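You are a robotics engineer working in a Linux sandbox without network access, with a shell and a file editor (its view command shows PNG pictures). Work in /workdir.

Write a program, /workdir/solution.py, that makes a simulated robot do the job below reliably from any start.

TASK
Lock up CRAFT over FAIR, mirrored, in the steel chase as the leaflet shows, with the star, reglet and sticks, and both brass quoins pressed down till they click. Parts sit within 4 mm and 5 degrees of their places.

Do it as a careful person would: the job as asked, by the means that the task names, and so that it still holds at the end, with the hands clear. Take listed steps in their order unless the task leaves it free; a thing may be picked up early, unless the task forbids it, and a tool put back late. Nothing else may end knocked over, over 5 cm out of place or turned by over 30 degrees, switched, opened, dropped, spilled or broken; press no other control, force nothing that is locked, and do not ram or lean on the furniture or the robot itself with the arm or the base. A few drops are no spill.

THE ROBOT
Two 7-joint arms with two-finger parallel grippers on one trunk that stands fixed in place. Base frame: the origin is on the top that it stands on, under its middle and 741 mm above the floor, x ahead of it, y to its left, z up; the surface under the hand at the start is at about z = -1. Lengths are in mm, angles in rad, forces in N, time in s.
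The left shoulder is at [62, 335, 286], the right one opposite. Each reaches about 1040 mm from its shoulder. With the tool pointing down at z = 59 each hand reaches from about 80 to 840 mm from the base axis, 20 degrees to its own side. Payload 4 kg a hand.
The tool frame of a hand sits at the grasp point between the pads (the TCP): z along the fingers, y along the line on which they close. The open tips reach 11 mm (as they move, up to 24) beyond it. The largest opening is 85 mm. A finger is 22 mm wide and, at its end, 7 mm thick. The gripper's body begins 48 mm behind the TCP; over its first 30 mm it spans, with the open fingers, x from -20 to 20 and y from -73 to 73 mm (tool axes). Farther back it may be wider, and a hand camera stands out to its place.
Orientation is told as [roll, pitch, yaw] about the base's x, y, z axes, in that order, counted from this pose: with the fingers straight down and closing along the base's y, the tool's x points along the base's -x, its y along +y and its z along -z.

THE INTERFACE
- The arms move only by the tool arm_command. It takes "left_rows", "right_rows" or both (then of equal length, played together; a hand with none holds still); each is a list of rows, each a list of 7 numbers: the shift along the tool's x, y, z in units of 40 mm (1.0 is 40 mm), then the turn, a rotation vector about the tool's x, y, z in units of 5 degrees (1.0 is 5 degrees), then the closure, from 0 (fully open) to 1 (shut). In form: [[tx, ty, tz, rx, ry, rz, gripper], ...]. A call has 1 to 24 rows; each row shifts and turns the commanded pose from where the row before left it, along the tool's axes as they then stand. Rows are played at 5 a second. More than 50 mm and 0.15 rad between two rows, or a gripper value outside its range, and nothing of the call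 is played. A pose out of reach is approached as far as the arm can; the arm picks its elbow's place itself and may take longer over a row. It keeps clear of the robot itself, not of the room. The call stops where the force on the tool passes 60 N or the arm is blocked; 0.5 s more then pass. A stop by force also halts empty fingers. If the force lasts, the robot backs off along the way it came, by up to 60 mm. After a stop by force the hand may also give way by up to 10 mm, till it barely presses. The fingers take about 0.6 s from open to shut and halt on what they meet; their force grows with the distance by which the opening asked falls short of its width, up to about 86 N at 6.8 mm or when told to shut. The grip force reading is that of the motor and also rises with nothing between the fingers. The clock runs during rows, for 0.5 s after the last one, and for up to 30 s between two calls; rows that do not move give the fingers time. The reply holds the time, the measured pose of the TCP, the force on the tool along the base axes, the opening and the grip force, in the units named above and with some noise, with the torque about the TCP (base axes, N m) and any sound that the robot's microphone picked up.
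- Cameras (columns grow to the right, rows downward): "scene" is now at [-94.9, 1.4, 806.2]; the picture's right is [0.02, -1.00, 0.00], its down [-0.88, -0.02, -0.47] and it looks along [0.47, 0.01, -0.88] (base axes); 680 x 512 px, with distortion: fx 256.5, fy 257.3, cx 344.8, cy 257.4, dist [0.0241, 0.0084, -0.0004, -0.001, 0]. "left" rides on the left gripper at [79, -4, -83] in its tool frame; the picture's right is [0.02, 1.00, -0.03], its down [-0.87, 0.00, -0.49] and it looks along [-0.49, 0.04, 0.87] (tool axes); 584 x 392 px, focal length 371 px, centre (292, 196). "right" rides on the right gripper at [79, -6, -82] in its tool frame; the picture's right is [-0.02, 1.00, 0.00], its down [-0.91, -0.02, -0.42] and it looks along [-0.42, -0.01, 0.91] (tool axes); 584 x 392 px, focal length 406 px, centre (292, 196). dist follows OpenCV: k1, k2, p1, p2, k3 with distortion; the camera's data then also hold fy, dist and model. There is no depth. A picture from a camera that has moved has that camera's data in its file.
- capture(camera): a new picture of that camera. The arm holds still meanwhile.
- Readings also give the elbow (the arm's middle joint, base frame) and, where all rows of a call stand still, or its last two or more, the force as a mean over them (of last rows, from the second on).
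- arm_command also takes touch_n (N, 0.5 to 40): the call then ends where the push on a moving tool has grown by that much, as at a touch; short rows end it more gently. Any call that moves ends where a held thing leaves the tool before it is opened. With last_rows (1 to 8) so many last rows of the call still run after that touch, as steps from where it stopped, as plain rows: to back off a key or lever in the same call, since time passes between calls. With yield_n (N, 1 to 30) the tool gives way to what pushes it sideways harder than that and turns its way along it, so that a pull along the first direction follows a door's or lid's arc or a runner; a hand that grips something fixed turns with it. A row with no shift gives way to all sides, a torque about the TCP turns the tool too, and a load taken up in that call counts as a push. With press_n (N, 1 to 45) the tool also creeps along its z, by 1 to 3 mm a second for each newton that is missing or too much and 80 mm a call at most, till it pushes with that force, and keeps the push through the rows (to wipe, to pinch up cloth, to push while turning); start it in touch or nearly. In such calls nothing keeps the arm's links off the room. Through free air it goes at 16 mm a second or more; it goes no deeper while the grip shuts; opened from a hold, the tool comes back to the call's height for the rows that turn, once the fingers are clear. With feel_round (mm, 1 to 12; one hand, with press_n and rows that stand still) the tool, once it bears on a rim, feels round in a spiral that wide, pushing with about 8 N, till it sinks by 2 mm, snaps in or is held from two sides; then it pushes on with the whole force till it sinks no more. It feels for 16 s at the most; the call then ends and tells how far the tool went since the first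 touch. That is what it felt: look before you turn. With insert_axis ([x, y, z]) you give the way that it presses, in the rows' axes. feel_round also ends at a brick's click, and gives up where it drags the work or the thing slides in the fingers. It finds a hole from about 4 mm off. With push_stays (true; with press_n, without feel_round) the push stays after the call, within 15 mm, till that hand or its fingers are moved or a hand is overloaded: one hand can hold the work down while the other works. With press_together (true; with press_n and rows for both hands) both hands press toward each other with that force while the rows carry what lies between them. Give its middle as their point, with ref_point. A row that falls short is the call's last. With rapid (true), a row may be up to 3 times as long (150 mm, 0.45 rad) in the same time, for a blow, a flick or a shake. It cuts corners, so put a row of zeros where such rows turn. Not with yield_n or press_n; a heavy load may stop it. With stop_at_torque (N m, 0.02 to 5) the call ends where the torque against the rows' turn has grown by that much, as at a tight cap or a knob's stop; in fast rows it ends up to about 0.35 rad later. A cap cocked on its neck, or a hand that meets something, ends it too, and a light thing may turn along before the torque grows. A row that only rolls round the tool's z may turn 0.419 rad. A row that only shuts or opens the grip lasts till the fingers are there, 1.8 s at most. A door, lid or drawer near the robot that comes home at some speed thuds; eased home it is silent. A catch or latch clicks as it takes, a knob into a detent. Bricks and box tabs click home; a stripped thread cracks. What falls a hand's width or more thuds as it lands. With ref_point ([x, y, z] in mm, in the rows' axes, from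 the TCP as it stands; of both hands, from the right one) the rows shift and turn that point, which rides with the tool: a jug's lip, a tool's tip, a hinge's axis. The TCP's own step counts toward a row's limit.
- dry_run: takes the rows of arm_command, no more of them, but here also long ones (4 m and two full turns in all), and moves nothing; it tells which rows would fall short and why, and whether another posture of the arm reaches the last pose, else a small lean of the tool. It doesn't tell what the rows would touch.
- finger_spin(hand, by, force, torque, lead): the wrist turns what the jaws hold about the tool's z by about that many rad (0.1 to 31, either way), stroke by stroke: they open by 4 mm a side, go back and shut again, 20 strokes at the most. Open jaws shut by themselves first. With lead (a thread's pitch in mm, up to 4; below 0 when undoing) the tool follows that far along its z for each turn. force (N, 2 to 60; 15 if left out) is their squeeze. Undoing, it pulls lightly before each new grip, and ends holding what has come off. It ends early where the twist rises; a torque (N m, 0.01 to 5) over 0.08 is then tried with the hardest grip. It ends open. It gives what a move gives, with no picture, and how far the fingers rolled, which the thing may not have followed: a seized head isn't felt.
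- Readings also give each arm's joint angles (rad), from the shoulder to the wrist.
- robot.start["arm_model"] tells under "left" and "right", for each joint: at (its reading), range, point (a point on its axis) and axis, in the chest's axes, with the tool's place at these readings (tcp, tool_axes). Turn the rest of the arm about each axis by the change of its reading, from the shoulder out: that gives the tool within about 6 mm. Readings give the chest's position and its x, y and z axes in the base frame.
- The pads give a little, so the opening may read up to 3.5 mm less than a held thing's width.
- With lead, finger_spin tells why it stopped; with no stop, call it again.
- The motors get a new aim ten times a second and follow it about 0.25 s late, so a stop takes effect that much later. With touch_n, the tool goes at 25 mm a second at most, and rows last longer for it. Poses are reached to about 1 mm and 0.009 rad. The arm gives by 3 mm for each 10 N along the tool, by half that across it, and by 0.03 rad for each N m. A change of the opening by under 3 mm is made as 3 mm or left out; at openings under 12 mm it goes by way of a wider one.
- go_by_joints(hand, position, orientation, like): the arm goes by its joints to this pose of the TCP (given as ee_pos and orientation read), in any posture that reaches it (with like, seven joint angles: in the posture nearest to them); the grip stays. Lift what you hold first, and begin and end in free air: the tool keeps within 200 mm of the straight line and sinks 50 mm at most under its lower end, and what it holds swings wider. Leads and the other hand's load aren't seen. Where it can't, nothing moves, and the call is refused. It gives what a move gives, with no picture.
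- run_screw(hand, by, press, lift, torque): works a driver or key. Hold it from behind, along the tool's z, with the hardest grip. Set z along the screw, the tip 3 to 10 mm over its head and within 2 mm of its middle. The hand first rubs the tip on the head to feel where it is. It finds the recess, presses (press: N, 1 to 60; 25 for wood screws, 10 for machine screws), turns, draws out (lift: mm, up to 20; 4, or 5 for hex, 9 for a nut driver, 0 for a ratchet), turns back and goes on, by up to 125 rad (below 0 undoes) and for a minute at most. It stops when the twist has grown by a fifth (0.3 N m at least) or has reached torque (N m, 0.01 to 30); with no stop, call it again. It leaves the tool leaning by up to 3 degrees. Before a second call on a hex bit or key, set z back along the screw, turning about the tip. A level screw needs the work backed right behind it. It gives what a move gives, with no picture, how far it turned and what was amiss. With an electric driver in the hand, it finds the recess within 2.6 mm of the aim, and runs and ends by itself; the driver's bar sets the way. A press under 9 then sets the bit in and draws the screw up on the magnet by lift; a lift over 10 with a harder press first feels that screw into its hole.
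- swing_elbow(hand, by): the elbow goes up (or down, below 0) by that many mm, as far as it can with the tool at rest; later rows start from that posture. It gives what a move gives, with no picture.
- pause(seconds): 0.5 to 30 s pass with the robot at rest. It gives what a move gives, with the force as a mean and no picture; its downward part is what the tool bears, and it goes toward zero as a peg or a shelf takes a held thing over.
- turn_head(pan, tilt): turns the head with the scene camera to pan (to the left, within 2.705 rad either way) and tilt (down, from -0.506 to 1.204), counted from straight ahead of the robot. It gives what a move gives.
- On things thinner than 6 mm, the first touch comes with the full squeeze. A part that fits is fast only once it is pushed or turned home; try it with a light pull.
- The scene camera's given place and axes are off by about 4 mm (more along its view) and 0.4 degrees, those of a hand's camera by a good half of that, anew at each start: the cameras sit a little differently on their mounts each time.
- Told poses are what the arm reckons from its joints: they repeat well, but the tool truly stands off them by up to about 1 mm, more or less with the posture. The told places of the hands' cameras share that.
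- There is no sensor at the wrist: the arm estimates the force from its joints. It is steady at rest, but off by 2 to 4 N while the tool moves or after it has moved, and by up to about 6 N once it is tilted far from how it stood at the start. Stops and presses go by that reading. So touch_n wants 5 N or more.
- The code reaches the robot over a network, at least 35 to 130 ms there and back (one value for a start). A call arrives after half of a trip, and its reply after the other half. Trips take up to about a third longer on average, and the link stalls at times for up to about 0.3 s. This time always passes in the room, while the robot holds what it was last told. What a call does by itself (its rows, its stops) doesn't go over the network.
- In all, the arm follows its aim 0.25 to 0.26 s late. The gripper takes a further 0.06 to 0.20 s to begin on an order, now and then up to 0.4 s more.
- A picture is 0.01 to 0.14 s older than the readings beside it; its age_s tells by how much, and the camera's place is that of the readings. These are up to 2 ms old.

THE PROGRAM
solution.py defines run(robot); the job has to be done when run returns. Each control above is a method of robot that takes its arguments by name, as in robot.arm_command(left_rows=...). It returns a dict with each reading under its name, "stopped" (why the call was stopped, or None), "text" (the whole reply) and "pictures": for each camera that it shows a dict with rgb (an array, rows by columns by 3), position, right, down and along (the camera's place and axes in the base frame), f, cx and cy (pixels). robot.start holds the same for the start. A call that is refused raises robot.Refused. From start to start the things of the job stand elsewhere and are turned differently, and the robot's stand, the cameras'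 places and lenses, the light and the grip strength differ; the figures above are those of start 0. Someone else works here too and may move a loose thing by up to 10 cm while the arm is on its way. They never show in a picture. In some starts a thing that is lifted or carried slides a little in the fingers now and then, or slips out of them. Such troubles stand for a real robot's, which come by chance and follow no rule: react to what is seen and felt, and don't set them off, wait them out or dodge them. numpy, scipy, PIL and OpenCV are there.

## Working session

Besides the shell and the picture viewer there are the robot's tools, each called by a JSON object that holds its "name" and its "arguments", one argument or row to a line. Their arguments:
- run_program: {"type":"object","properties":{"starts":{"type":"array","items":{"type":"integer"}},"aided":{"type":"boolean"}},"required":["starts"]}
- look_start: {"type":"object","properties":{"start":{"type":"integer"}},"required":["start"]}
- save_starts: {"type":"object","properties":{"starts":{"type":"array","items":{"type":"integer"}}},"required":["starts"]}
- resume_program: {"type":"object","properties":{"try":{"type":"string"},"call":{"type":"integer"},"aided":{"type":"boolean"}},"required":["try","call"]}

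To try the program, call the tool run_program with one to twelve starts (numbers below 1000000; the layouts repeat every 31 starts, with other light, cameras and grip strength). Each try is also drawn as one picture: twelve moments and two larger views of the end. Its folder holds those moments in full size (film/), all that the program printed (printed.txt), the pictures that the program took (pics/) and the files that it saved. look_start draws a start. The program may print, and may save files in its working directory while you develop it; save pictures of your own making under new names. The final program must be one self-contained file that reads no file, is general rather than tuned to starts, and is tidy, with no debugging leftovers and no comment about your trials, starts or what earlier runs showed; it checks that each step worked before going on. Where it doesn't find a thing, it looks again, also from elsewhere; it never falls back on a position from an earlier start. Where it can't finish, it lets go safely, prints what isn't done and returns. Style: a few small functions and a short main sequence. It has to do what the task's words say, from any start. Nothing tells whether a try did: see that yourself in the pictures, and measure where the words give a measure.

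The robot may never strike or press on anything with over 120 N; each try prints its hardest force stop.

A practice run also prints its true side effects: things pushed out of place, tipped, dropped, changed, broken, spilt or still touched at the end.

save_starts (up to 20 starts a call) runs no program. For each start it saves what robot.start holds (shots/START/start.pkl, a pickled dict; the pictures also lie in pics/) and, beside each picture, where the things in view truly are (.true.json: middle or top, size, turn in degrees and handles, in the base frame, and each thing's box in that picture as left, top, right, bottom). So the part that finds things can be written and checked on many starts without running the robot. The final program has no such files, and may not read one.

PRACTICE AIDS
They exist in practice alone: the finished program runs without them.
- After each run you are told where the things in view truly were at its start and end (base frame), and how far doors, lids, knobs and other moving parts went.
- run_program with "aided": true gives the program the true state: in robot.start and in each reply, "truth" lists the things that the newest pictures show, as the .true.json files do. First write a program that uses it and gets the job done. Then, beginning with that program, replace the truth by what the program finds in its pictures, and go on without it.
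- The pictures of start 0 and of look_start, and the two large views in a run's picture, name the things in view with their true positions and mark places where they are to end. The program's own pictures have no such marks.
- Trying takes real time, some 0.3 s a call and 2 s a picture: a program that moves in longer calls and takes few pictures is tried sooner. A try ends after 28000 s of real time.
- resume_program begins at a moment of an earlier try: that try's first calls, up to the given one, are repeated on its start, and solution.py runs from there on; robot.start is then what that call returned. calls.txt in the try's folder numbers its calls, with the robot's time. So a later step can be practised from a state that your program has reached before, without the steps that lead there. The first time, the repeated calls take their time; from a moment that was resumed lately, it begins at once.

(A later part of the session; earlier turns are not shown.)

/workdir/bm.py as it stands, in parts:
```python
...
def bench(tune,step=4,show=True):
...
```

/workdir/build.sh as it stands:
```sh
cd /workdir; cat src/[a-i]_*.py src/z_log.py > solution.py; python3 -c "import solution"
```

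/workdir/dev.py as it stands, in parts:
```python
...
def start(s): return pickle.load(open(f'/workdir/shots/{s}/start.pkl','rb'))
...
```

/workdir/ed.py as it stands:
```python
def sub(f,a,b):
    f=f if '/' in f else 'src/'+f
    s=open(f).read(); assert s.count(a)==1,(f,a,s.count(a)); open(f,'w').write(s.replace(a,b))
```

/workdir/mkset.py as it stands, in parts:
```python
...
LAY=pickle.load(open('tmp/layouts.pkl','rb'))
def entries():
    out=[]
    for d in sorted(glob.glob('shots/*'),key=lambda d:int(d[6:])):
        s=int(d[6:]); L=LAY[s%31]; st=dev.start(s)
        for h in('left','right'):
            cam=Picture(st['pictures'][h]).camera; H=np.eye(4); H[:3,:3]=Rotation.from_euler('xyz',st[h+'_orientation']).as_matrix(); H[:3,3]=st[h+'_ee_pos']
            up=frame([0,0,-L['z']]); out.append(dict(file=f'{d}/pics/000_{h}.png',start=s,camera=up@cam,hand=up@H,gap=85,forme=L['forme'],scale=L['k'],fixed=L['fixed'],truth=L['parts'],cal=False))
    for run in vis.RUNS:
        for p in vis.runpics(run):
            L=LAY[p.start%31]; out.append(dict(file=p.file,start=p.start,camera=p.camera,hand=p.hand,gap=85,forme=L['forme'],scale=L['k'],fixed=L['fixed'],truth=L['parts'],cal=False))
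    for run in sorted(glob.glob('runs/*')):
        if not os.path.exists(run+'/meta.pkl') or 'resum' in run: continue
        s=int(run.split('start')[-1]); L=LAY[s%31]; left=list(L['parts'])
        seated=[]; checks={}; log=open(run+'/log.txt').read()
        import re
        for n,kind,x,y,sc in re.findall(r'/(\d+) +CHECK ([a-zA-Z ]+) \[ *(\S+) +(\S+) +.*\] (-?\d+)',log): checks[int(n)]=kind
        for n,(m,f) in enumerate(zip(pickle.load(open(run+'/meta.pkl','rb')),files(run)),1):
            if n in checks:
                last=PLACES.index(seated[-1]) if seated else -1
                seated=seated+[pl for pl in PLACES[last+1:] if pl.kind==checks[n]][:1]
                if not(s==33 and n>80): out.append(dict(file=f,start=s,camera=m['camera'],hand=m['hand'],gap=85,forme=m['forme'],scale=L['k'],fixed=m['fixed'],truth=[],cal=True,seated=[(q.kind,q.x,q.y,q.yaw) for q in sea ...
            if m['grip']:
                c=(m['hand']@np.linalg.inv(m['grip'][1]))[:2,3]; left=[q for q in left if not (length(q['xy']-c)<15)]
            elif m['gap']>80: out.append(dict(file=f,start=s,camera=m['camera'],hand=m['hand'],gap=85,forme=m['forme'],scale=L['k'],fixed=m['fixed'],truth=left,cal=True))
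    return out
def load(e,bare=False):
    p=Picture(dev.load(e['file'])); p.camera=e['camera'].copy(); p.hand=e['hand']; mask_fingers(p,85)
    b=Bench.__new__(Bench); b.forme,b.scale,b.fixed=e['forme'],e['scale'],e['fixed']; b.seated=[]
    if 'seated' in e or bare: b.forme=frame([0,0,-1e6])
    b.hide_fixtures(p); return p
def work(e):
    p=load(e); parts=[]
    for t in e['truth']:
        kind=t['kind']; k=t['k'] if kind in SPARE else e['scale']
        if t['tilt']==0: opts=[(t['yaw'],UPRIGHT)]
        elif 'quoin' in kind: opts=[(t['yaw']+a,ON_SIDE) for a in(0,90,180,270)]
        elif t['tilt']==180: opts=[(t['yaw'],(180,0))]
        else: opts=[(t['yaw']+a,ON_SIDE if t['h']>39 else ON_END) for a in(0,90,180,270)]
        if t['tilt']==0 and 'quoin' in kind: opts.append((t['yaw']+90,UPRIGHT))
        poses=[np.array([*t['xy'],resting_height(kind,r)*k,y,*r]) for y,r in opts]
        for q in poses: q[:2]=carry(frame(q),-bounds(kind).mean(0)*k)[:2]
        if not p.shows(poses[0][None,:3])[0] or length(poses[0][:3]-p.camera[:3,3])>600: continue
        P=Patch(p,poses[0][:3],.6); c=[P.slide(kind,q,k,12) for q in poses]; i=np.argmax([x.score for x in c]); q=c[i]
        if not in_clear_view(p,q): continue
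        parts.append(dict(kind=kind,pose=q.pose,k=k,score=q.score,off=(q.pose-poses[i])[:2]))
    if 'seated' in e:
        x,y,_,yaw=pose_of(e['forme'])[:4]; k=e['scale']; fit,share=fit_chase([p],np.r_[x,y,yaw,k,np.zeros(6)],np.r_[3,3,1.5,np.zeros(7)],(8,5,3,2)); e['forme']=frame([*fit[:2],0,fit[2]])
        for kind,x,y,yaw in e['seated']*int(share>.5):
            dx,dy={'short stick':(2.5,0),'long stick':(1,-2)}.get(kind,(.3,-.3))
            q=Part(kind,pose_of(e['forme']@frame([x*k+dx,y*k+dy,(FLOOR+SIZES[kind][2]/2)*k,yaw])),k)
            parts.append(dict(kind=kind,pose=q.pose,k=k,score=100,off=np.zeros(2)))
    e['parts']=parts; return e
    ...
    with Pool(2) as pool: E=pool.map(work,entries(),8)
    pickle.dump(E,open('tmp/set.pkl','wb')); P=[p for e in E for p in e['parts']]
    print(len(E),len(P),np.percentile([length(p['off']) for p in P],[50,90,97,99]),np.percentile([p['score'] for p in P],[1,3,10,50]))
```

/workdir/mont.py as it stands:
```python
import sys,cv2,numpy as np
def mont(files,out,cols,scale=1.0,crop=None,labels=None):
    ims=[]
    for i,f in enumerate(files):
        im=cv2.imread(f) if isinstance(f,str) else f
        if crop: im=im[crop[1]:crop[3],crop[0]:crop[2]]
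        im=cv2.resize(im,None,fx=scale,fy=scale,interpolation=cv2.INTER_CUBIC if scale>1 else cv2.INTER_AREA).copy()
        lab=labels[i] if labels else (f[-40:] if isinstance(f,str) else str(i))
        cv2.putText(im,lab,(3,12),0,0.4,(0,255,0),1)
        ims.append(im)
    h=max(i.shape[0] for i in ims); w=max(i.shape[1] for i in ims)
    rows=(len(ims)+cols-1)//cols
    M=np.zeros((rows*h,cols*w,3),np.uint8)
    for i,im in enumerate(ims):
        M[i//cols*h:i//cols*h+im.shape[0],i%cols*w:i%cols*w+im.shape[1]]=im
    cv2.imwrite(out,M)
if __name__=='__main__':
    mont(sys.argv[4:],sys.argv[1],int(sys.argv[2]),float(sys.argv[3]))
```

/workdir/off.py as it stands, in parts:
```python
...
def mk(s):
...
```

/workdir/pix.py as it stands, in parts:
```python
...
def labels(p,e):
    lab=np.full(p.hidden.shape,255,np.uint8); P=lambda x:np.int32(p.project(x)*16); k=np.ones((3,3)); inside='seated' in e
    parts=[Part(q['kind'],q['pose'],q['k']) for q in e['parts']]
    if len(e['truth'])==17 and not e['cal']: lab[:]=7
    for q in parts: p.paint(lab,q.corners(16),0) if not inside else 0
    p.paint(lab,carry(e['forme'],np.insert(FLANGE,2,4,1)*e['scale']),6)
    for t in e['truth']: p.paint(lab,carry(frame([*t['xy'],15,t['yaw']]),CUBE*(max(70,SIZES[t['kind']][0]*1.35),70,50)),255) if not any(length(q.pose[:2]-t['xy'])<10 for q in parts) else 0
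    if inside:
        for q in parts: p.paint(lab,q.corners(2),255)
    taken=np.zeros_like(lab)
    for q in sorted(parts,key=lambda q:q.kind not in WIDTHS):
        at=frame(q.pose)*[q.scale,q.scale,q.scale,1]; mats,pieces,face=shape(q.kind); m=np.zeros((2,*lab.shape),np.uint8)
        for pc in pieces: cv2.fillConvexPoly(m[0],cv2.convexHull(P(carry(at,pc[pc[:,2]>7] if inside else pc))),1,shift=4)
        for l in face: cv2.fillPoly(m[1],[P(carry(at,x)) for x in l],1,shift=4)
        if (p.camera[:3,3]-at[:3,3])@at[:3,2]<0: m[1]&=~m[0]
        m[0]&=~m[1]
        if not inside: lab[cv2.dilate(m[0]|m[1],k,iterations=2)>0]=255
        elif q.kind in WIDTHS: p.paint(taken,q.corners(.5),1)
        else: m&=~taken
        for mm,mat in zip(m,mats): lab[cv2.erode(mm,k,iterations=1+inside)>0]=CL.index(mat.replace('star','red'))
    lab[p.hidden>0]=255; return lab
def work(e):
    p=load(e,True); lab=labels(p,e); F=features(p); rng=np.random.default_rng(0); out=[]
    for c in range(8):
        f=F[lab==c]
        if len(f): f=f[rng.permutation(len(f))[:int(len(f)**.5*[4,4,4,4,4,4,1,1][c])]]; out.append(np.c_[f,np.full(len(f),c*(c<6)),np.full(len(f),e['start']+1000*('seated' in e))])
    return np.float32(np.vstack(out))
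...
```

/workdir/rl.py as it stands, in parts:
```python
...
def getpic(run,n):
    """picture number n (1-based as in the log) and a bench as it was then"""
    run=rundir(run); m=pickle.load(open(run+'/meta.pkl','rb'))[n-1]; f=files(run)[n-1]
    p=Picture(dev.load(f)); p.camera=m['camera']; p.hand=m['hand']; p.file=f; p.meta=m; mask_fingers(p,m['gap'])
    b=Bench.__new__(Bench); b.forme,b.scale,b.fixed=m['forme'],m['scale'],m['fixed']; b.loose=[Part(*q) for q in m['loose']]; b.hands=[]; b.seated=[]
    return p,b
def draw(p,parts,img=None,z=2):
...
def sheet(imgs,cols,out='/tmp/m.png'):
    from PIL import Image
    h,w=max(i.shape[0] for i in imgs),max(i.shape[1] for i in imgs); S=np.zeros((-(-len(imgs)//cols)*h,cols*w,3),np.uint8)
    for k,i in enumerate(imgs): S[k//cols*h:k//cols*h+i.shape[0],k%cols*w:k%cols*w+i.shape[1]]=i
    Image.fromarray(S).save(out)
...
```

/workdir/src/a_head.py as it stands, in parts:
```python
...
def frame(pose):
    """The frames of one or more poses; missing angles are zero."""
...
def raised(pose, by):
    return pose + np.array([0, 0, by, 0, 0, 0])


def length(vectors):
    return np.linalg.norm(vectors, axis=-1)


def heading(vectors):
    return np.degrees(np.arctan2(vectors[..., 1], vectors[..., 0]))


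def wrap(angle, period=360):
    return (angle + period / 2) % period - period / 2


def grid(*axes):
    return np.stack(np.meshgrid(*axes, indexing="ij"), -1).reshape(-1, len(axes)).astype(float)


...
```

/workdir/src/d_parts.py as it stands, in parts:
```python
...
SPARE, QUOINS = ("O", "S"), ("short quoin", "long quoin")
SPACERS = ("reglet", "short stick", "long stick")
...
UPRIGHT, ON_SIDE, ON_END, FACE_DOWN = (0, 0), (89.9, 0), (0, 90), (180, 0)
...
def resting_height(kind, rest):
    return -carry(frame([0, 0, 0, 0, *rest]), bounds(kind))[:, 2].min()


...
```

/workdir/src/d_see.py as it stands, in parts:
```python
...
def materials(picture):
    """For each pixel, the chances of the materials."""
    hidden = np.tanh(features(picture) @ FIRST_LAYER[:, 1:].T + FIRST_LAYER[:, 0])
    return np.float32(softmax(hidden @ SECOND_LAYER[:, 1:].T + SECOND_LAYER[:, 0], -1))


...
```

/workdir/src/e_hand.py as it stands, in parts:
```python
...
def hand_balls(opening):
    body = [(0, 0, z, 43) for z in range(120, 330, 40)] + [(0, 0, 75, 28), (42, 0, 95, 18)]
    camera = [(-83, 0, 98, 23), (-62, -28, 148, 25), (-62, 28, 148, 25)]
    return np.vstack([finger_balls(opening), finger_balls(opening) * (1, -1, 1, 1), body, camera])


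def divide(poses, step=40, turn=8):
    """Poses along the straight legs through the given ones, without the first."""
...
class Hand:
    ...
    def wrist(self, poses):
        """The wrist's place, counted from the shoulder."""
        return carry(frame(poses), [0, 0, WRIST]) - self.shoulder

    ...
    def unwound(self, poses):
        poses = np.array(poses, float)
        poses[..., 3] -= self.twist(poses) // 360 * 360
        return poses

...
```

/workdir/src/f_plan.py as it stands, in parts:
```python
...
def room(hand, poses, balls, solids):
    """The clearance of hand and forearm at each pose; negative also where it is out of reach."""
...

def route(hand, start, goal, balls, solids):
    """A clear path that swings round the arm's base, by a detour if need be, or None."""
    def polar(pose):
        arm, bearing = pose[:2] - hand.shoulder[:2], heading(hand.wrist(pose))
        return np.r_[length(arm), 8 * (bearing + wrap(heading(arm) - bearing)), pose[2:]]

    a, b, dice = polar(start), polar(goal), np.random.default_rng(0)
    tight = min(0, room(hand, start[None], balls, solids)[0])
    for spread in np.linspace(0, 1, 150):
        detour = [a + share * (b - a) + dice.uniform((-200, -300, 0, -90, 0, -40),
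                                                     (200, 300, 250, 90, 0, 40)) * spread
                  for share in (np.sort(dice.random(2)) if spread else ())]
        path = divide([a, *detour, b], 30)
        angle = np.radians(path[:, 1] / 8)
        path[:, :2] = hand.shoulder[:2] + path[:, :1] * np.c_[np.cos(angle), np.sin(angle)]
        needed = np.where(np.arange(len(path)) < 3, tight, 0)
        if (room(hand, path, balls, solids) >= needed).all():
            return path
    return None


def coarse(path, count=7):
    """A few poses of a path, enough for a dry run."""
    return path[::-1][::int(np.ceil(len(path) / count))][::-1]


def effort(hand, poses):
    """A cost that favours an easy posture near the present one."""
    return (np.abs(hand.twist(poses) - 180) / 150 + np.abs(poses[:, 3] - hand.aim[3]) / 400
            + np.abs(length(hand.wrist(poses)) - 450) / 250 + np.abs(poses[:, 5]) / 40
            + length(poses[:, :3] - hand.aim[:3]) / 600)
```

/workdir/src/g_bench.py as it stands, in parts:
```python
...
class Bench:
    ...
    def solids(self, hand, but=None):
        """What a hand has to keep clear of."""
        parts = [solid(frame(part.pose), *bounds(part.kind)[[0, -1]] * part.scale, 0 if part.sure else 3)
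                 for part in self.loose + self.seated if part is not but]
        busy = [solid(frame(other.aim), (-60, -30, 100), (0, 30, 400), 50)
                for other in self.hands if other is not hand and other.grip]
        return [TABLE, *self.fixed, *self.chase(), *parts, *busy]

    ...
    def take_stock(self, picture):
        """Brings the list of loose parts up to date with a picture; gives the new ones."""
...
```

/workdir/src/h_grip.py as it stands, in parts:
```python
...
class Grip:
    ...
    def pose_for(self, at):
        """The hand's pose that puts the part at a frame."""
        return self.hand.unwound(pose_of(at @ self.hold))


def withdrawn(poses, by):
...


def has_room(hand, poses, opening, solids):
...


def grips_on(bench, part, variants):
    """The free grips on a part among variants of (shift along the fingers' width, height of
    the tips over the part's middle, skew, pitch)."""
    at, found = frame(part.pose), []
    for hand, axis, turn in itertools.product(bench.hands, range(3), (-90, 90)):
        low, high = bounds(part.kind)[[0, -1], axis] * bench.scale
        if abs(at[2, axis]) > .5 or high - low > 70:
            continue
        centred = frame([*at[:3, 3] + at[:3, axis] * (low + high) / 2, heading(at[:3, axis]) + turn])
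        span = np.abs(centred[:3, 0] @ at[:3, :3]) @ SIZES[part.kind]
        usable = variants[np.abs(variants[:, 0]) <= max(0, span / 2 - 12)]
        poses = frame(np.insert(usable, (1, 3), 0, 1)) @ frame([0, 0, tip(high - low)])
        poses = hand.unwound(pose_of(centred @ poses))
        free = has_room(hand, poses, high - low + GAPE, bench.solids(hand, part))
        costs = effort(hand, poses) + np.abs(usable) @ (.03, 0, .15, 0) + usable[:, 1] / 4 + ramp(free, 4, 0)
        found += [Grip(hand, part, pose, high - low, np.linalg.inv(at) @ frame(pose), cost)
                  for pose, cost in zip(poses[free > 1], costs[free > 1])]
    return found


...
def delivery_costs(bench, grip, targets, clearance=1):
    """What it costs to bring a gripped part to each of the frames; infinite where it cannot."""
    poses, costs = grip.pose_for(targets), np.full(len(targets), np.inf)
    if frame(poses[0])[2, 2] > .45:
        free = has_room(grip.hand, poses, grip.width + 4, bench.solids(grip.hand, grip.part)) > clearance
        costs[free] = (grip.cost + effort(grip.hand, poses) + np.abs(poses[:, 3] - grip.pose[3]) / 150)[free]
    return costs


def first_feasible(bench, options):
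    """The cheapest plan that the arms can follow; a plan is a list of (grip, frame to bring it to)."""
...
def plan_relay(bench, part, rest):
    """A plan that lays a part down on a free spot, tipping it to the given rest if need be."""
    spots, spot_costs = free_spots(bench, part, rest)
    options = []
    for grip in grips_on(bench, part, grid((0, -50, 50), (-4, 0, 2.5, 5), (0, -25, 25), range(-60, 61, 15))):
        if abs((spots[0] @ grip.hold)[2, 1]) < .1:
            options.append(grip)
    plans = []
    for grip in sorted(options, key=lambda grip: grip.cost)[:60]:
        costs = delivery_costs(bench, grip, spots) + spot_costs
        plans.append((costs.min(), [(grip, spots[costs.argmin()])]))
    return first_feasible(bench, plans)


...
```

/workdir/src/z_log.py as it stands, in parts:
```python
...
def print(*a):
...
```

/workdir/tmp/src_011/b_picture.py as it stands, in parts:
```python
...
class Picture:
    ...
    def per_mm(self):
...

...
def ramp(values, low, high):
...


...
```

```bash
cd /workdir && python3 - <<'E'
from ed import sub
sub('h_grip.py','''    options = []
    for grip in grips_on(bench, part, grid((0, -50, 50), (-4, 0, 2.5, 5), (0, -25, 25), range(-60, 61, 15))):
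        if abs((spots[0] @ grip.hold)[2, 1]) < .1:
            options.append(grip)
    plans = []
    for grip in sorted(options, key=lambda grip: grip.cost)[:60]:
        costs = delivery_costs(bench, grip, spots) + spot_costs
        plans.append((costs.min(), [(grip, spots[costs.argmin()])]))
    return first_feasible(bench, plans)
''','''    variants, options = grid((0, -50, 50), (-4, 0, 2.5, 5), (0, -25, 25), range(-60, 61, 15)), []
    for grip in sorted(grips_on(bench, part, variants), key=lambda grip: grip.cost):
        _, sideways, upward, _ = (spots[0] @ grip.hold)[2]
        if abs(sideways) < .1 and upward > .45 and len(options) < 80:
            costs = delivery_costs(bench, grip, spots) + spot_costs
            options.append((costs.min(), [(grip, spots[costs.argmin()])]))
    return first_feasible(bench, options)
''')
sub('h_grip.py','''    poses, costs = grip.pose_for(targets), np.full(len(targets), np.inf)
    if frame(poses[0])[2, 2] > .45:
        free = has_room(grip.hand, poses, grip.width + 4, bench.solids(grip.hand, grip.part)) > clearance
        costs[free] = (grip.cost + effort(grip.hand, poses) + np.abs(poses[:, 3] - grip.pose[3]) / 150)[free]
    return costs
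''','''    poses = grip.pose_for(targets)
    free = has_room(grip.hand, poses, grip.width + 4, bench.solids(grip.hand, grip.part))
    costs = grip.cost + effort(grip.hand, poses) + np.abs(poses[:, 3] - grip.pose[3]) / 150
    return np.where(free > clearance, costs, np.inf)
''')
E
timeout 570 python3 off.py; cat > t17.py <<'E'
from off import *
b=mk(7); part=[p for p in b.loose if p.pose[0]<0][0]
G=grips_on(b,part,grid((0,),(-4,0,2.5,5),(0,-25,25),range(-60,61,15)))
for g in sorted(G,key=lambda g:g.cost): print(g.hand.name,g.pose,round(g.cost,1),heading(g.hand.wrist(g.pose)).round(),route(g.hand,g.hand.aim,withdrawn(g.pose,45),hand_balls(g.width),b.solids(g.hand,part)) is not None)
E
python3 t17.py | head -40
```

```text
0 4s F:(25), A:(25), short quoin:r, long quoin:Hr
1 8s short quoin:rr, long quoin:(40)Hr
2 18s T:(39)r, A:r, F:r, short quoin:r, long quoin:Hr
3 8s R:(39)r, short quoin:r, long quoin:Hr
4 11s reglet:r, R:(26)r, short quoin:rr, long quoin:(40)Hr
5 10s R:r, I:(26), short quoin:r, long quoin:Hr
6 10s R:r, long stick:r, short quoin:r, long quoin:(42)Hr
7 13s T:(25), A:(25), R: FAIL unreach [-36. 317.   9. -75.   0.   0.], A:(25), short stick:(37), short quoin:(25)r, long quoin:Hr
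8 4s A:?, long stick:x, short quoin:r, long quoin:Hr
9 11s R:(43)r, F:(43)r, short quoin:r, long quoin:Hr
10 17s short quoin:rrrr, long quoin:Hr
11 13s R:(39)r, reglet:(26)r, R:?, short quoin:r, long quoin:Hr
12 14s star:(36)r, I:(36)r, short quoin:rr, long quoin:(36)Hr
13 12s star:r, R:(37)r, short quoin:r, long quoin:Hr
14 4s R:(25), R:(25), A:x, short quoin:r, long quoin:Hr
15 9s R:(46)r, short quoin:r, long quoin:(24)Hr
16 11s F:r, C:r, F:?, short quoin:(43)r(23), long quoin:Hr
17 4s reglet:x, short stick:?, short quoin:r, long quoin:Hr
18 19s R:(44)r, reglet:r, R:r, short stick:(24)r, short quoin:r
19 19s A:r, A:r, short quoin:rr, long quoin:Hr
20 13s F:r, I:r, short quoin:r, long quoin:Hr
21 8s A:(23)r, short quoin:r, long quoin:(39)Hr
22 4s short stick:(38)r, short quoin:r, long quoin:Hr
23 17s F:r, I:(38)r, A:?, short quoin:rr, long quoin:Hr
24 10s T:r, short quoin:r, long quoin:Hr
25 21s R:(39)r, F:(37), short quoin:rrrr, long quoin:Hr
26 4s I:x(41), short quoin:r, long quoin:Hr
27 22s reglet:(26), R:(26)r, F:?, short stick:(25), short quoin:rrrr, long quoin:Hr
28 9s R:(40)r, short quoin:r, long quoin:Hr
29 9s short stick:(24)r, short quoin:r, long quoin:rHr
30 9s A:(37)r, short stick:(25), short quoin:r, long quoin:Hr
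right [-41.92 315.41  27.72 375.     0.   -15.  ] 3.0 106.0 True
right [-47.44 313.93  25.36 195.     0.    30.  ] 3.6 113.0 False
right [-47.44 313.93  25.36 375.     0.   -30.  ] 4.0 113.0 False
right [-41.92 315.41  31.72 375.     0.   -15.  ] 4.0 106.0 True
right [-47.44 313.93  29.36 195.     0.    30.  ] 4.0 113.0 False
right [-47.44 313.93  29.36 375.     0.   -30.  ] 4.3 113.0 False
right [-41.92 315.41  34.22 375.     0.   -15.  ] 4.6 106.0 True
right [-47.44 313.93  31.86 195.     0.    30.  ] 4.6 113.0 False
right [-52.18 312.66  25.59 195.     0.    45.  ] 4.7 119.0 False
right [-52.18 312.66  25.59 375.     0.   -45.  ] 5.0 119.0 False
right [-47.44 313.93  31.86 375.     0.   -30.  ] 5.0 113.0 False
right [-52.18 312.66  28.09 195.     0.    45.  ] 5.1 119.0 False
right [-41.92 315.41  36.72 375.     0.   -15.  ] 5.2 106.0 True
right [-47.44 313.93  34.36 195.     0.    30.  ] 5.2 113.0 False
left [-41.09 336.01  20.21 465.     0.    60.  ] 5.3 123.0 True
left [-41.09 336.01  22.71 465.     0.    60.  ] 5.3 123.0 True
right [-52.18 312.66  28.09 375.     0.   -45.  ] 5.4 119.0 False
right [-47.44 313.93  34.36 375.     0.   -30.  ] 5.6 113.0 False
right [-52.18 312.66  30.59 195.     0.    45.  ] 5.7 119.0 False
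right [-55.81 311.69  23.19 195.     0.    60.  ] 5.8 123.0 False
left [-41.09 336.01  25.21 465.     0.    60.  ] 5.8 123.0 True
right [-52.18 312.66  30.59 375.     0.   -45.  ] 6.0 119.0 False
right [-55.81 311.69  25.69 195.     0.    60.  ] 6.2 123.0 False
right [-42.04 318.06  27.72 350.     0.   -15.  ] 6.7 105.0 True
left [-46.33 329.31  24.92 310.     0.   -45.  ] 6.8 146.0 True
right [-40.7  313.06  27.72 400.     0.   -15.  ] 6.8 105.0 True
right [-45.07 309.39  25.36 220.     0.    30.  ] 7.0 113.0 False
left [-46.33 329.31  27.42 310.     0.   -45.  ] 7.3 146.0 True
right [-45.07 309.39  29.36 220.     0.    30.  ] 7.3 113.0 False
right [-45.07 309.39  25.36 400.     0.   -30.  ] 7.6 113.0 False
right [-42.04 318.06  31.72 350.     0.   -15.  ] 7.7 105.0 True
right [-40.7  313.06  31.72 400.     0.   -15.  ] 7.8 105.0 True
right [-48.83 306.23  25.59 220.     0.    45.  ] 7.9 119.0 False
left [-46.33 329.31  29.92 310.     0.   -45.  ] 7.9 146.0 True
right [-45.07 309.39  31.86 220.     0.    30.  ] 8.0 113.0 False
right [-45.07 309.39  29.36 400.     0.   -30.  ] 8.0 113.0 False
left [-46.33 329.31  24.92 490.     0.    45.  ] 8.3 146.0 True
right [-42.04 318.06  34.22 350.     0.   -15.  ] 8.3 105.0 True
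right [-48.83 306.23  28.09 220.     0.    45.  ] 8.3 119.0 False
right [-40.7  313.06  34.22 400.     0.   -15.  ] 8.5 105.0 True
```

```bash
cd /workdir && python3 - <<'E'
from ed import sub
sub('h_grip.py','''    variants, options = grid((0, -50, 50), (-4, 0, 2.5, 5), (0, -25, 25), range(-60, 61, 15)), []
''','''    shifts = (0, -50, 50) if part.kind in SPACERS else (0, -2.5, 2.5)
    variants, options = grid(shifts, (-4, 0, 2.5, 5), (0, -25, 25), range(-60, 61, 15)), []
''')
sub('h_grip.py','max(0, span / 2 - 12)','max(2.5, span / 2 - 12)')
sub('h_grip.py','np.where(free > clearance, costs, np.inf)','np.where(free > clearance, costs + ramp(free, 4, 0), np.inf)')
s=open('src/f_plan.py').read()
a=s.index('def route('); b=s.index('def coarse')
s=s[:a]+'''def route(hand, start, goal, balls, solids):
    """A clear path that swings round the arm's base, or None. From both ends, branches grow
    toward points ever farther off the direct way, till they meet."""
    def polar(pose):
        arm, bearing = pose[:2] - hand.shoulder[:2], heading(hand.wrist(pose))
        return np.r_[length(arm), 8 * (bearing + wrap(heading(arm) - bearing)), pose[2:]]

    def plain(path):
        around = np.c_[np.cos(np.radians(path[:, 1] / 8)), np.sin(np.radians(path[:, 1] / 8))]
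        return np.c_[hand.shoulder[:2] + path[:, :1] * around, path[:, 2:]]

    def grow(branches, point):
        branch = min(branches, key=lambda branch: length(branch[-1] - point) + 40 * len(branch))
        leg = divide([branch[-1], point], 20)
        needed = tight * (np.arange(len(leg)) < 5) * (branch is trees[0][0])
        count = np.cumprod(room(hand, plain(leg), balls, solids) >= needed).sum()
        if count == len(leg) or count > 2:
            branches.append([*branch, point if count == len(leg) else leg[count - 2]])
        return count == len(leg)

    a, b, dice = polar(start), polar(goal), np.random.default_rng(0)
    trees, tight = ([[a]], [[b]]), min(0, room(hand, start[None], balls, solids)[0])
    for spread in np.linspace(0, 1, 200) ** .7:
        offset = dice.uniform((-200, -300, 0, -90, 0, -40), (200, 300, 250, 90, 0, 40))
        point = b + (a - b) * dice.random() * (spread > 0) + offset * spread
        if all([grow(branches, point) for branches in trees]):
            return plain(divide(trees[0][-1] + trees[1][-1][-2::-1], 30))
    return None


'''+s[b:]
open('src/f_plan.py','w').write(s)
E
timeout 570 python3 off.py;  SPIN=360 timeout 300 python3 off.py | grep -E "FAIL|rrr"
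```

```text
0 6s F:(25), A:(25), short quoin:r, long quoin:Hr
1 11s short quoin:rr, long quoin:(40)Hr
2 23s T:(39)r, A:r, F:r, short quoin:r, long quoin:Hr
3 11s R:(39)r, short quoin:r, long quoin:Hr
4 16s reglet:r, R:(26)r, short quoin:rr, long quoin:(40)Hr
5 11s R:r, I:(26), short quoin:r, long quoin:Hr
6 11s R:r, long stick:r, short quoin:r, long quoin:(42)Hr
7 25s T:(25), A:(25), R:(28) FAIL unreach2 [-36. 317.   9. -75.   0.   0.], A:(25), short stick:(37), short quoin:(25)r, long quoin:Hr
8 6s A:?, long stick:x, short quoin:r, long quoin:Hr
9 14s R:(43)r, F:(43)r, short quoin:r, long quoin:Hr
10 8s short quoin:rr, long quoin:Hr
11 15s R:(39)r, reglet:(26)r, R:?, short quoin:r, long quoin:Hr
12 17s star:(36)r, I:(36)r, short quoin:rr, long quoin:(36)Hr
13 14s star:r, R:(39)r, short quoin:r, long quoin:Hr
14 5s R:(25), R:(25), A:x, short quoin:r, long quoin:Hr
15 12s R:(46)r, short quoin:r, long quoin:(24)Hr
16 16s F:r, C:x(43)r, F:?, short quoin:(43)r(23), long quoin:Hr
17 6s reglet:x, short stick:?, short quoin:r, long quoin:Hr
18 22s R:(44)r, reglet:r, R:r, short stick:(24)r, short quoin:r
19 14s A:r, A:r, short quoin:r, long quoin:Hr
20 15s F:r, I:r, short quoin:r, long quoin:Hr
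21 10s A:(23)r, short quoin:r, long quoin:(39)Hr
22 6s short stick:(38)r, short quoin:r(23), long quoin:Hr
23 16s F:r, I:(38)r, A:?, short quoin:r, long quoin:Hr
24 12s T:r, short quoin:r, long quoin:Hr
25 12s R:(39)r, F:(37), short quoin:rr, long quoin:Hr
26 6s I:x(41), short quoin:r, long quoin:Hr
27 14s reglet:(26), R:(26)r, F:?, short stick:(25), short quoin:rr, long quoin:Hr
28 10s R:(40)r, short quoin:r, long quoin:Hr
29 11s short stick:(24)r, short quoin:r, long quoin:rHr
30 12s A:(37)r, short stick:(25), short quoin:r, long quoin:Hr
```

```bash
cd /workdir && cat > t17.py <<'E'
from off import *
import inspect
b=mk(7); part=[p for p in b.loose if p.pose[0]<0][0]
G=sorted(grips_on(b,part,grid((0,),(0,),(0,-25,25),range(-60,61,15))),key=lambda g:g.cost)
src=open('src/f_plan.py').read(); src=src[src.index('def route('):src.index('def coarse')].replace('default_rng(0)','default_rng()')
V={'now':src,'b':src.replace('offset * spread','offset * spread * dice.random()'),
 'c':src.replace('(a - b) * dice.random()','(a - b) * dice.beta(.4,.4)').replace('offset * spread','offset * spread * dice.random(6)'),
 'd':src.replace('(a - b) * dice.random()','(a - b) * dice.beta(.4,.4,6)').replace('offset * spread','offset * spread * dice.random(6)')}
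for n,s in V.items():
    exec(s,globals()); t=time.time(); out=[]
    for g in [G[0],G[1]]+[g for g in G if g.hand.name=='left'][:2]:
        h=g.hand; e=h.unwound([261,-133,60,180,0,g.pose[5]*(h.side<0)])
        out.append([sum(route(h,x,y,hand_balls(g.width+12),b.solids(h,part)) is not None for _ in range(6)) for x,y in((h.home,withdrawn(g.pose,45)),(withdrawn(g.pose,45),e))])
    print(n,out,time.time()-t)
g=G[0]; print(room(g.hand,np.array([g.pose,withdrawn(g.pose,45),raised(g.pose,40)]),hand_balls(42),b.solids(g.hand,part)))
E
python3 t17.py
```

```text
now [[3, 6], [1, 0], [6, 6], [6, 6]] 22.923387050628662
b [[0, 6], [2, 0], [6, 6], [6, 6]] 24.375739574432373
c [[0, 6], [0, 0], [6, 6], [6, 6]] 28.549444437026978
d [[6, 6], [4, 0], [6, 6], [6, 6]] 12.456457138061523
[ 7.93 24.66 13.11]
```

```bash
cd /workdir && python3 - <<'E'
from ed import sub
sub('f_plan.py','(a - b) * dice.random() * (spread > 0) + offset * spread','(a - b) * dice.beta(.4, .4, 6) * (spread > 0) + offset * spread * dice.random(6)')
E
python3 off.py 7 16 && sh build.sh && cat > t18.py <<'E'
from rl import *
for r,ns in (('33',(20,41,95,111,124,141)),('38',(84,95,60,71)),('36',(90,100,46)),('41',(66,))):
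    for n in ns:
        p,b=getpic(r,n); b.tumbled=SPARE; b.loose=[]; print(r,n,end=''); t=time.time(); b.take_stock(p)
E
python3 t18.py
```

```text
7 9s T:(25), A:(25), R:(45)r, A:(25), short stick:(37), short quoin:(25)r, long quoin:Hr
16 15s F:r, C:x(43)r, F:?, short quoin:(43)r(23), long quoin:Hr
33 20   saw [('star', [255, 71, 98, 0, 0], 374, False, 151), ('long quoin', [374, 233, 92, 90, 0], 58, False, 58), ('T', [218, 157, 151, 0, 0], 249, True, 179), ('A', [108, 215, 22, 0, 0], 352, False, 257)]
33 41   saw [('O', [433, 65, 133, 0, 0], 367, True, 264), ('C', [464, -7, 236, 0, 0], 262, True, 236), ('short stick', [480, -129, 84, 0, 0], 132, False, 131)]
33 95   saw [('R', [400, -413, 135, 0, 0], 346, True, 260), ('S', [469, -377, 263, 0, 0], 266, True, 211), ('O', [530, -278, 4, 180, 0], 85, False, 84), ('short stick', [292, -437, 52, 0, 0], 126, False, 94), ('short stick', [473, -204, 84, 0, 0], 126, False, 124)]
33 111   saw [('R', [399, -412, 134, 0, 0], 329, True, 253), ('S', [468, -377, 264, 0, 0], 246, True, 200), ('F', [525, -277, 4, 0, 0], 92, False, 91), ('short stick', [292, -436, 52, 0, 0], 130, False, 56), ('long stick', [480, -165, 82, 0, 0], 88, False, 88)]
33 124   saw [('F', [525, -276, 4, 0, 0], 245, True, 179), ('long stick', [477, -165, 84, 0, 0], 346, False, 238), ('S', [469, -377, 266, 0, 0], 99, False, 96)]
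33 141   saw [('F', [525, -276, 4, 0, 0], 248, True, 183), ('long stick', [477, -165, 84, 0, 0], 352, False, 237), ('S', [469, -377, 82, 0, 0], 87, False, 78)]
38 84   saw [('short quoin', [250, -286, 42, 90, 0], 96, True, 80), ('S', [333, -154, 64, 0, 0], 181, False, 150)]
38 95   saw [('S', [331, -154, 245, 0, 0], 315, True, 235), ('long quoin', [374, -223, 239, 90, 0], 130, True, 121)]
38 60   saw [('R', [-36, 319, 285, 0, 0], 284, True, 223), ('reglet', [-198, 338, 94, 0, 0], 166, False, 161), ('long quoin', [-234, 342, 70, 0, 0], 151, False, 132)]
38 71   saw [('O', [330, -152, 66, 0, 0], 151, False, 146), ('F', [176, -162, 92, 0, 0], 235, True, 140)]
36 90   saw [('O', [365, 270, 42, 90, 0], 122, True, 31), ('long quoin', [300, 423, 264, 90, 0], 193, False, 185)]
36 100   saw [('S', [441, -250, 312, 0, 0], 320, True, 267), ('long quoin', [390, -144, 0, 0, 0], 161, True, 140)]
36 46   saw [('R', [272, 219, 150, 0, 0], 344, True, 233), ('S', [367, 273, 311, 0, 90], 203, True, 56), ('long quoin', [300, 425, 263, 90, 0], 100, False, 93)]
41 66   saw [('I', [207, 38, 115, 0, 0], 165, True, 99)]
```

```bash
cd /workdir && cat > t19.py <<'E'
from rl import *
imgs=[]
COL=np.float32([[200,200,200],[255,200,100],[0,0,0],[255,0,0],[100,50,20],[0,200,0]])
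for a in sys.argv[1:]:
    r,ns=a.split(':')
    for n in ns.split(','):
        p,b=getpic(r,int(n)); b.tumbled=SPARE; b.loose=[]; b.take_stock(p)
        imgs+=[draw(p,[],z=1),draw(p,b.loose,z=1),np.uint8(materials(p)@COL*(1-.4*p.hidden[...,None]))]
sheet(imgs,3)
E
python3 t19.py 38:95,84,60 36:100
```

```text
   saw [('S', [331, -154, 245, 0, 0], 315, True, 235), ('long quoin', [374, -223, 239, 90, 0], 130, True, 121)]
   saw [('short quoin', [250, -286, 42, 90, 0], 96, True, 80), ('S', [333, -154, 64, 0, 0], 181, False, 150)]
   saw [('R', [-36, 319, 285, 0, 0], 284, True, 223), ('reglet', [-198, 338, 94, 0, 0], 166, False, 161), ('long quoin', [-234, 342, 70, 0, 0], 151, False, 132)]
   saw [('S', [441, -250, 312, 0, 0], 320, True, 267), ('long quoin', [390, -144, 0, 0, 0], 161, True, 140)]
```

View /tmp/m.png

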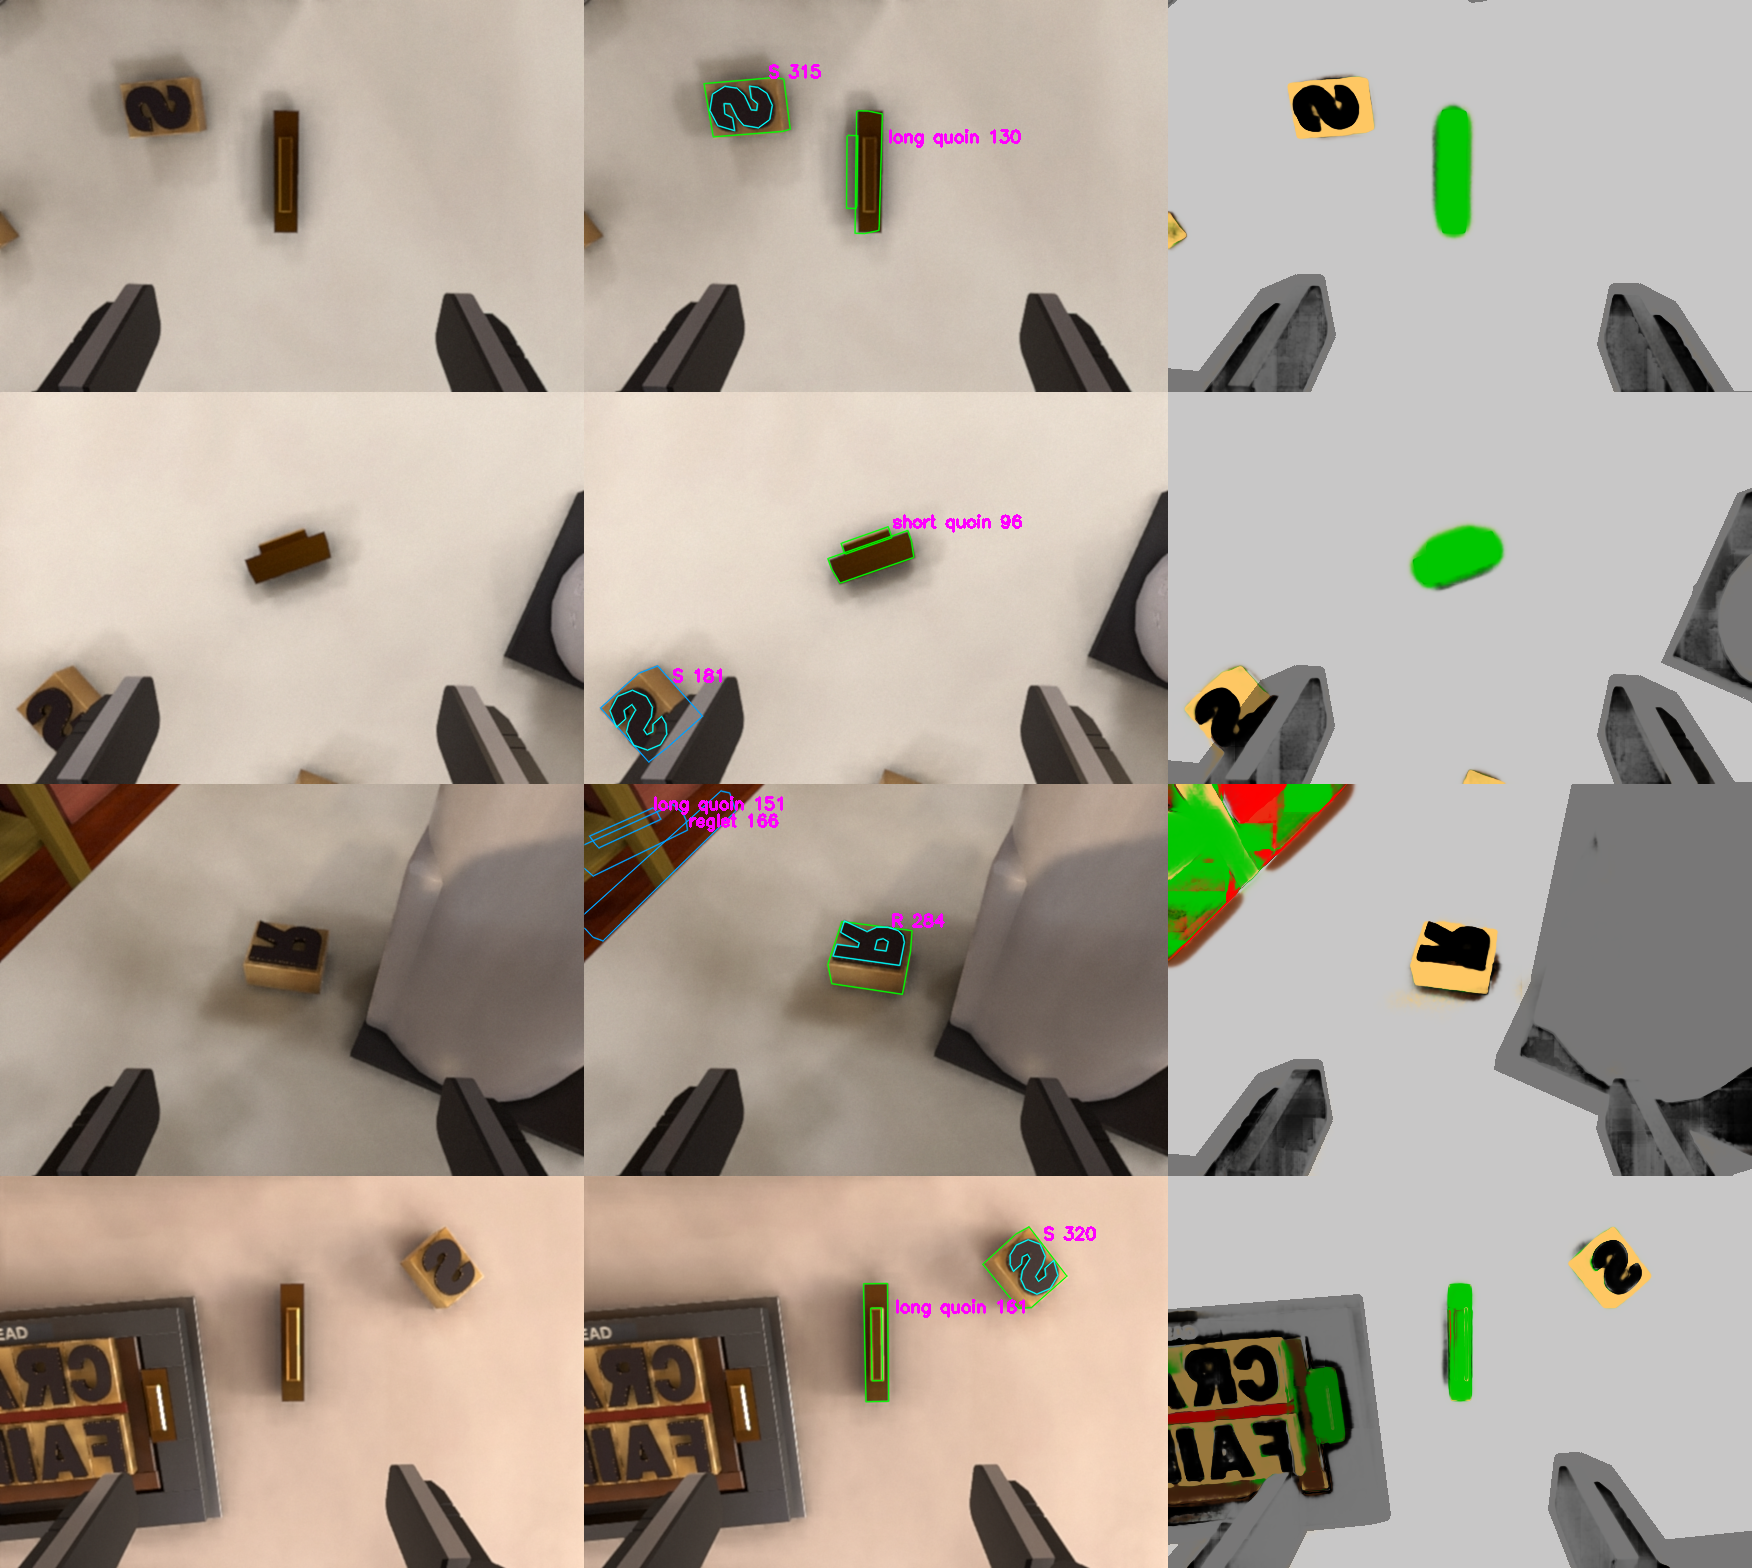

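```bash
cd /workdir && cat tr.py
```

```text
import numpy as np,sys
X=np.load('tmp/X.npy'); y=X[:,-2].astype(int); st=X[:,-1].astype(int)
w=1/np.bincount(st)[st]**.75; w*=1/np.bincount(y,w)[y]**.6; w/=w.sum()
def train(F,y,w,H,iters=5000,seed=0,wd=2e-5):
    rng=np.random.default_rng(seed); mu=F.mean(0); C=np.linalg.cholesky(np.linalg.inv(np.cov(F.T)+1e-3*np.eye(F.shape[1]))); Z=np.float32((F-mu)@C)
    P=[rng.normal(0,.4,(F.shape[1],H)),np.zeros(H),rng.normal(0,.3,(H,6)),np.zeros(6)]; m=[0*p for p in P]; v=[0*p for p in P]
    I=rng.choice(len(y),(iters,512),p=w/w.sum())
    for t,i in enumerate(I):
        h=np.tanh(Z[i]@P[0]+P[1]); o=h@P[2]+P[3]; p=np.exp(o-o.max(1,keepdims=True)); p/=p.sum(1,keepdims=True)
        pt=p[np.arange(512),y[i]].copy(); p[np.arange(512),y[i]]-=1; p*=(pt/(pt+.01))[:,None]/512; d=p@P[2].T*(1-h*h)
        for k,g in enumerate([Z[i].T@d+wd*P[0],d.sum(0),h.T@p+wd*P[2],p.sum(0)]):
            m[k]=.9*m[k]+.1*g; v[k]=.995*v[k]+.005*g*g; P[k]-=.03*(1-t/iters)*m[k]/(np.sqrt(v[k]/(1-.995**(t+1)))+1e-8)
    A=C@P[0]; return A,P[1]-mu@A,P[2],P[3]
def prob(P,F):
    o=np.tanh(F@P[0]+P[1])@P[2]+P[3]; p=np.exp(o-o.max(1,keepdims=True)); return p/p.sum(1,keepdims=True)
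if __name__=='__main__':
  F=X[:,:-2]; H=int(sys.argv[1]); best=None; w=w*np.where(st>=1000,float(sys.argv[2]),1)
  for seed in range(4):
    P=train(F,y,w,H,14000,seed,1e-4); P=[np.round(p,2) if i<2 else np.round(p,1) for i,p in enumerate(P)]; p=prob(P,F); ok=p.argmax(1)==y; L=np.average(-np.log(p[np.arange(len(p)),y]+.01),weights=w)
    print('loss %.3f'%L,*[[round(float(np.average(ok[(y==c)&m],weights=w[(y==c)&m])),3) for c in range(6)] for m in(st<1000,st>=1000)])
    if not best or L<best[0]: best=L,P
  P=best[1]; rows=lambda W,b,k:',\n'.join('    '+str(tuple(np.round(r*k).astype(int).tolist())) for r in np.c_[b,W.T])
  open('src/d_q_net.py','w').write(f"""# A small net that tells the material of a pixel from its features; rows begin with their bias.
MATERIALS = ("ground", "wood", "ink", "red", "brown", "brass")
FIRST_LAYER = np.float32([
{rows(P[0],P[1],100)}]) / 100
SECOND_LAYER = np.float32([
{rows(P[2],P[3],10)}]) / 10


""")
```

```bash
cd /workdir && python3 - <<'E'
from ed import sub
import pickle, numpy as np, collections
S=pickle.load(open('tmp/set.pkl','rb')); V=collections.defaultdict(list)
for e in S:
    for q in e['parts']:
        if 'quoin' in q['kind'] and e['truth'] and q['pose'][4]: V[e['start']%31,q['kind']].append(round(q['pose'][3]%360,1))
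print({k:collections.Counter(v).most_common() for k,v in V.items() if len(set(v))>1})
pickle.dump({k:collections.Counter(v).most_common()[0][0] for k,v in V.items()},open('tmp/qyaw.pkl','wb'))
sub('./mkset.py',"elif 'quoin' in kind: opts=[(t['yaw']+a,ON_SIDE) for a in(0,90,180,270)]","elif 'quoin' in kind: opts=[(QY[e['start']%31,kind],ON_SIDE)] if (e['start']%31,kind) in QY else [(t['yaw']+a,ON_SIDE) for a in(0,90,180,270)]")
sub('./mkset.py',"def entries():","QY=pickle.load(open('tmp/qyaw.pkl','rb'))\ndef entries():")
sub('./mkset.py',"fixed=m['fixed'],truth=left,cal=True)","fixed=m['fixed'],truth=left+[dict(kind=k,xy=p[:2],yaw=p[3],tilt=0,k=z) for k,p,z,_,_ in m['loose'] if abs(p[4:]).sum()<1 and abs(p[2]-resting_height(k,UPRIGHT)*m['scale']-.5)<.01],cal=True)")
sub('./pix.py',"        if not inside: lab[cv2.dilate(m[0]|m[1],k,iterations=2)>0]=255\n","""        if not inside:
            lab[(cv2.dilate(m[0]|m[1],k,iterations=2+int(4*p.per_mm()))>0)&(lab==0)]=8; lab[cv2.dilate(m[0]|m[1],k,iterations=1)>0]=255
""")
sub('./pix.py',"range(8)","range(9)"); sub('./pix.py',"[4,4,4,4,4,4,1,1]","[3,4,4,4,4,4,1,1,6]")
E
python3 mkset.py | tail -1 && python3 pix.py && python3 tr.py 12 2 && python3 t19.py 38:95,84,60 36:100
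```

```text
{}
[np.float64(0.99), np.float64(0.99), np.float64(0.99), np.float64(1.0), np.float64(0.99), np.float64(0.99), np.float64(1.01), np.float64(0.97), np.float64(1.01), np.float64(1.0), np.float64(1.02), np.float64(1.02), np.float64(1.03), np.float64(1.02), np.float64(0.98), np.float64(0.97), np.float64(1.02), np.float64(1.0), np.float64(1.01), np.float64(1.0), np.float64(0.98), np.float64(0.98), np.float64(1.02), np.float64(1.01), np.float64(0.98), np.float64(0.99), np.float64(0.99), np.float64(0.97), np.float64(1.04), np.float64(1.03), np.float64(1.0)]
(709291, 14) [471544  78887  72361  24585  36646  25268]
loss 0.068 [0.986, 0.962, 0.962, 0.992, 0.965, 0.964] [0.896, 0.975, 0.984, 0.991, 0.893, 0.997]
loss 0.068 [0.985, 0.966, 0.959, 0.992, 0.966, 0.962] [0.896, 0.979, 0.982, 0.991, 0.882, 1.0]
loss 0.066 [0.986, 0.969, 0.957, 0.99, 0.971, 0.963] [0.922, 0.978, 0.98, 0.99, 0.881, 1.0]
loss 0.066 [0.985, 0.964, 0.963, 0.992, 0.968, 0.965] [0.898, 0.979, 0.981, 0.992, 0.92, 1.0]
   saw [('S', [331, -154, 245, 0, 0], 313, True, 230), ('long quoin', [375, -223, 59, 0, 0], 113, True, 100)]
   saw [('short quoin', [249, -285, 42, 90, 0], 95, True, 71), ('S', [333, -154, 64, 0, 0], 181, False, 151)]
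   saw [('R', [-36, 318, 285, 0, 0], 286, True, 223), ('reglet', [-199, 339, 94, 0, 0], 203, False, 167)]
   saw [('S', [441, -250, 312, 0, 0], 306, True, 255), ('long quoin', [390, -144, 0, 0, 0], 151, True, 112)]Traceback (most recent call last):
  File "/workdir/mkset.py", line 61, in <module>
    with Pool(2) as pool: E=pool.map(work,entries(),8)
                                          ~~~~~~~^^
  File "/workdir/mkset.py", line 29, in entries
    elif m['gap']>80: out.append(dict(file=f,start=s,camera=m['camera'],hand=m['hand'],gap=85,forme=m['forme'],scale=L['k'],fixed=m['fixed'],truth=left+[dict(kind=k,xy=p[:2],yaw=p[3],tilt=0,k=z) for k,p,z,_,_ in m['loose'] if abs(p[4:]).sum()<1 and abs(p[2]-resting_height(k,UPRIGHT)*m['scale']-.5)<.01],cal=True))
                                                                                                                                                                                                                                                                  ~~~~~~~~~~~~~~^^^^^^^^^^^
  File "/workdir/src/d_parts.py", line 53, in resting_height
    return -carry(frame([0, 0, 0, 0, *rest]), bounds(kind))[:, 2].min()
                                              ~~~~~~^^^^^^
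  File "/workdir/src/d_parts.py", line 49, in bounds
    return CUBE * SIZES[kind] + (CUBE + .5) * (0, 0, crest)
                  ~~~~~^^^^^^
KeyError: 'E'
```

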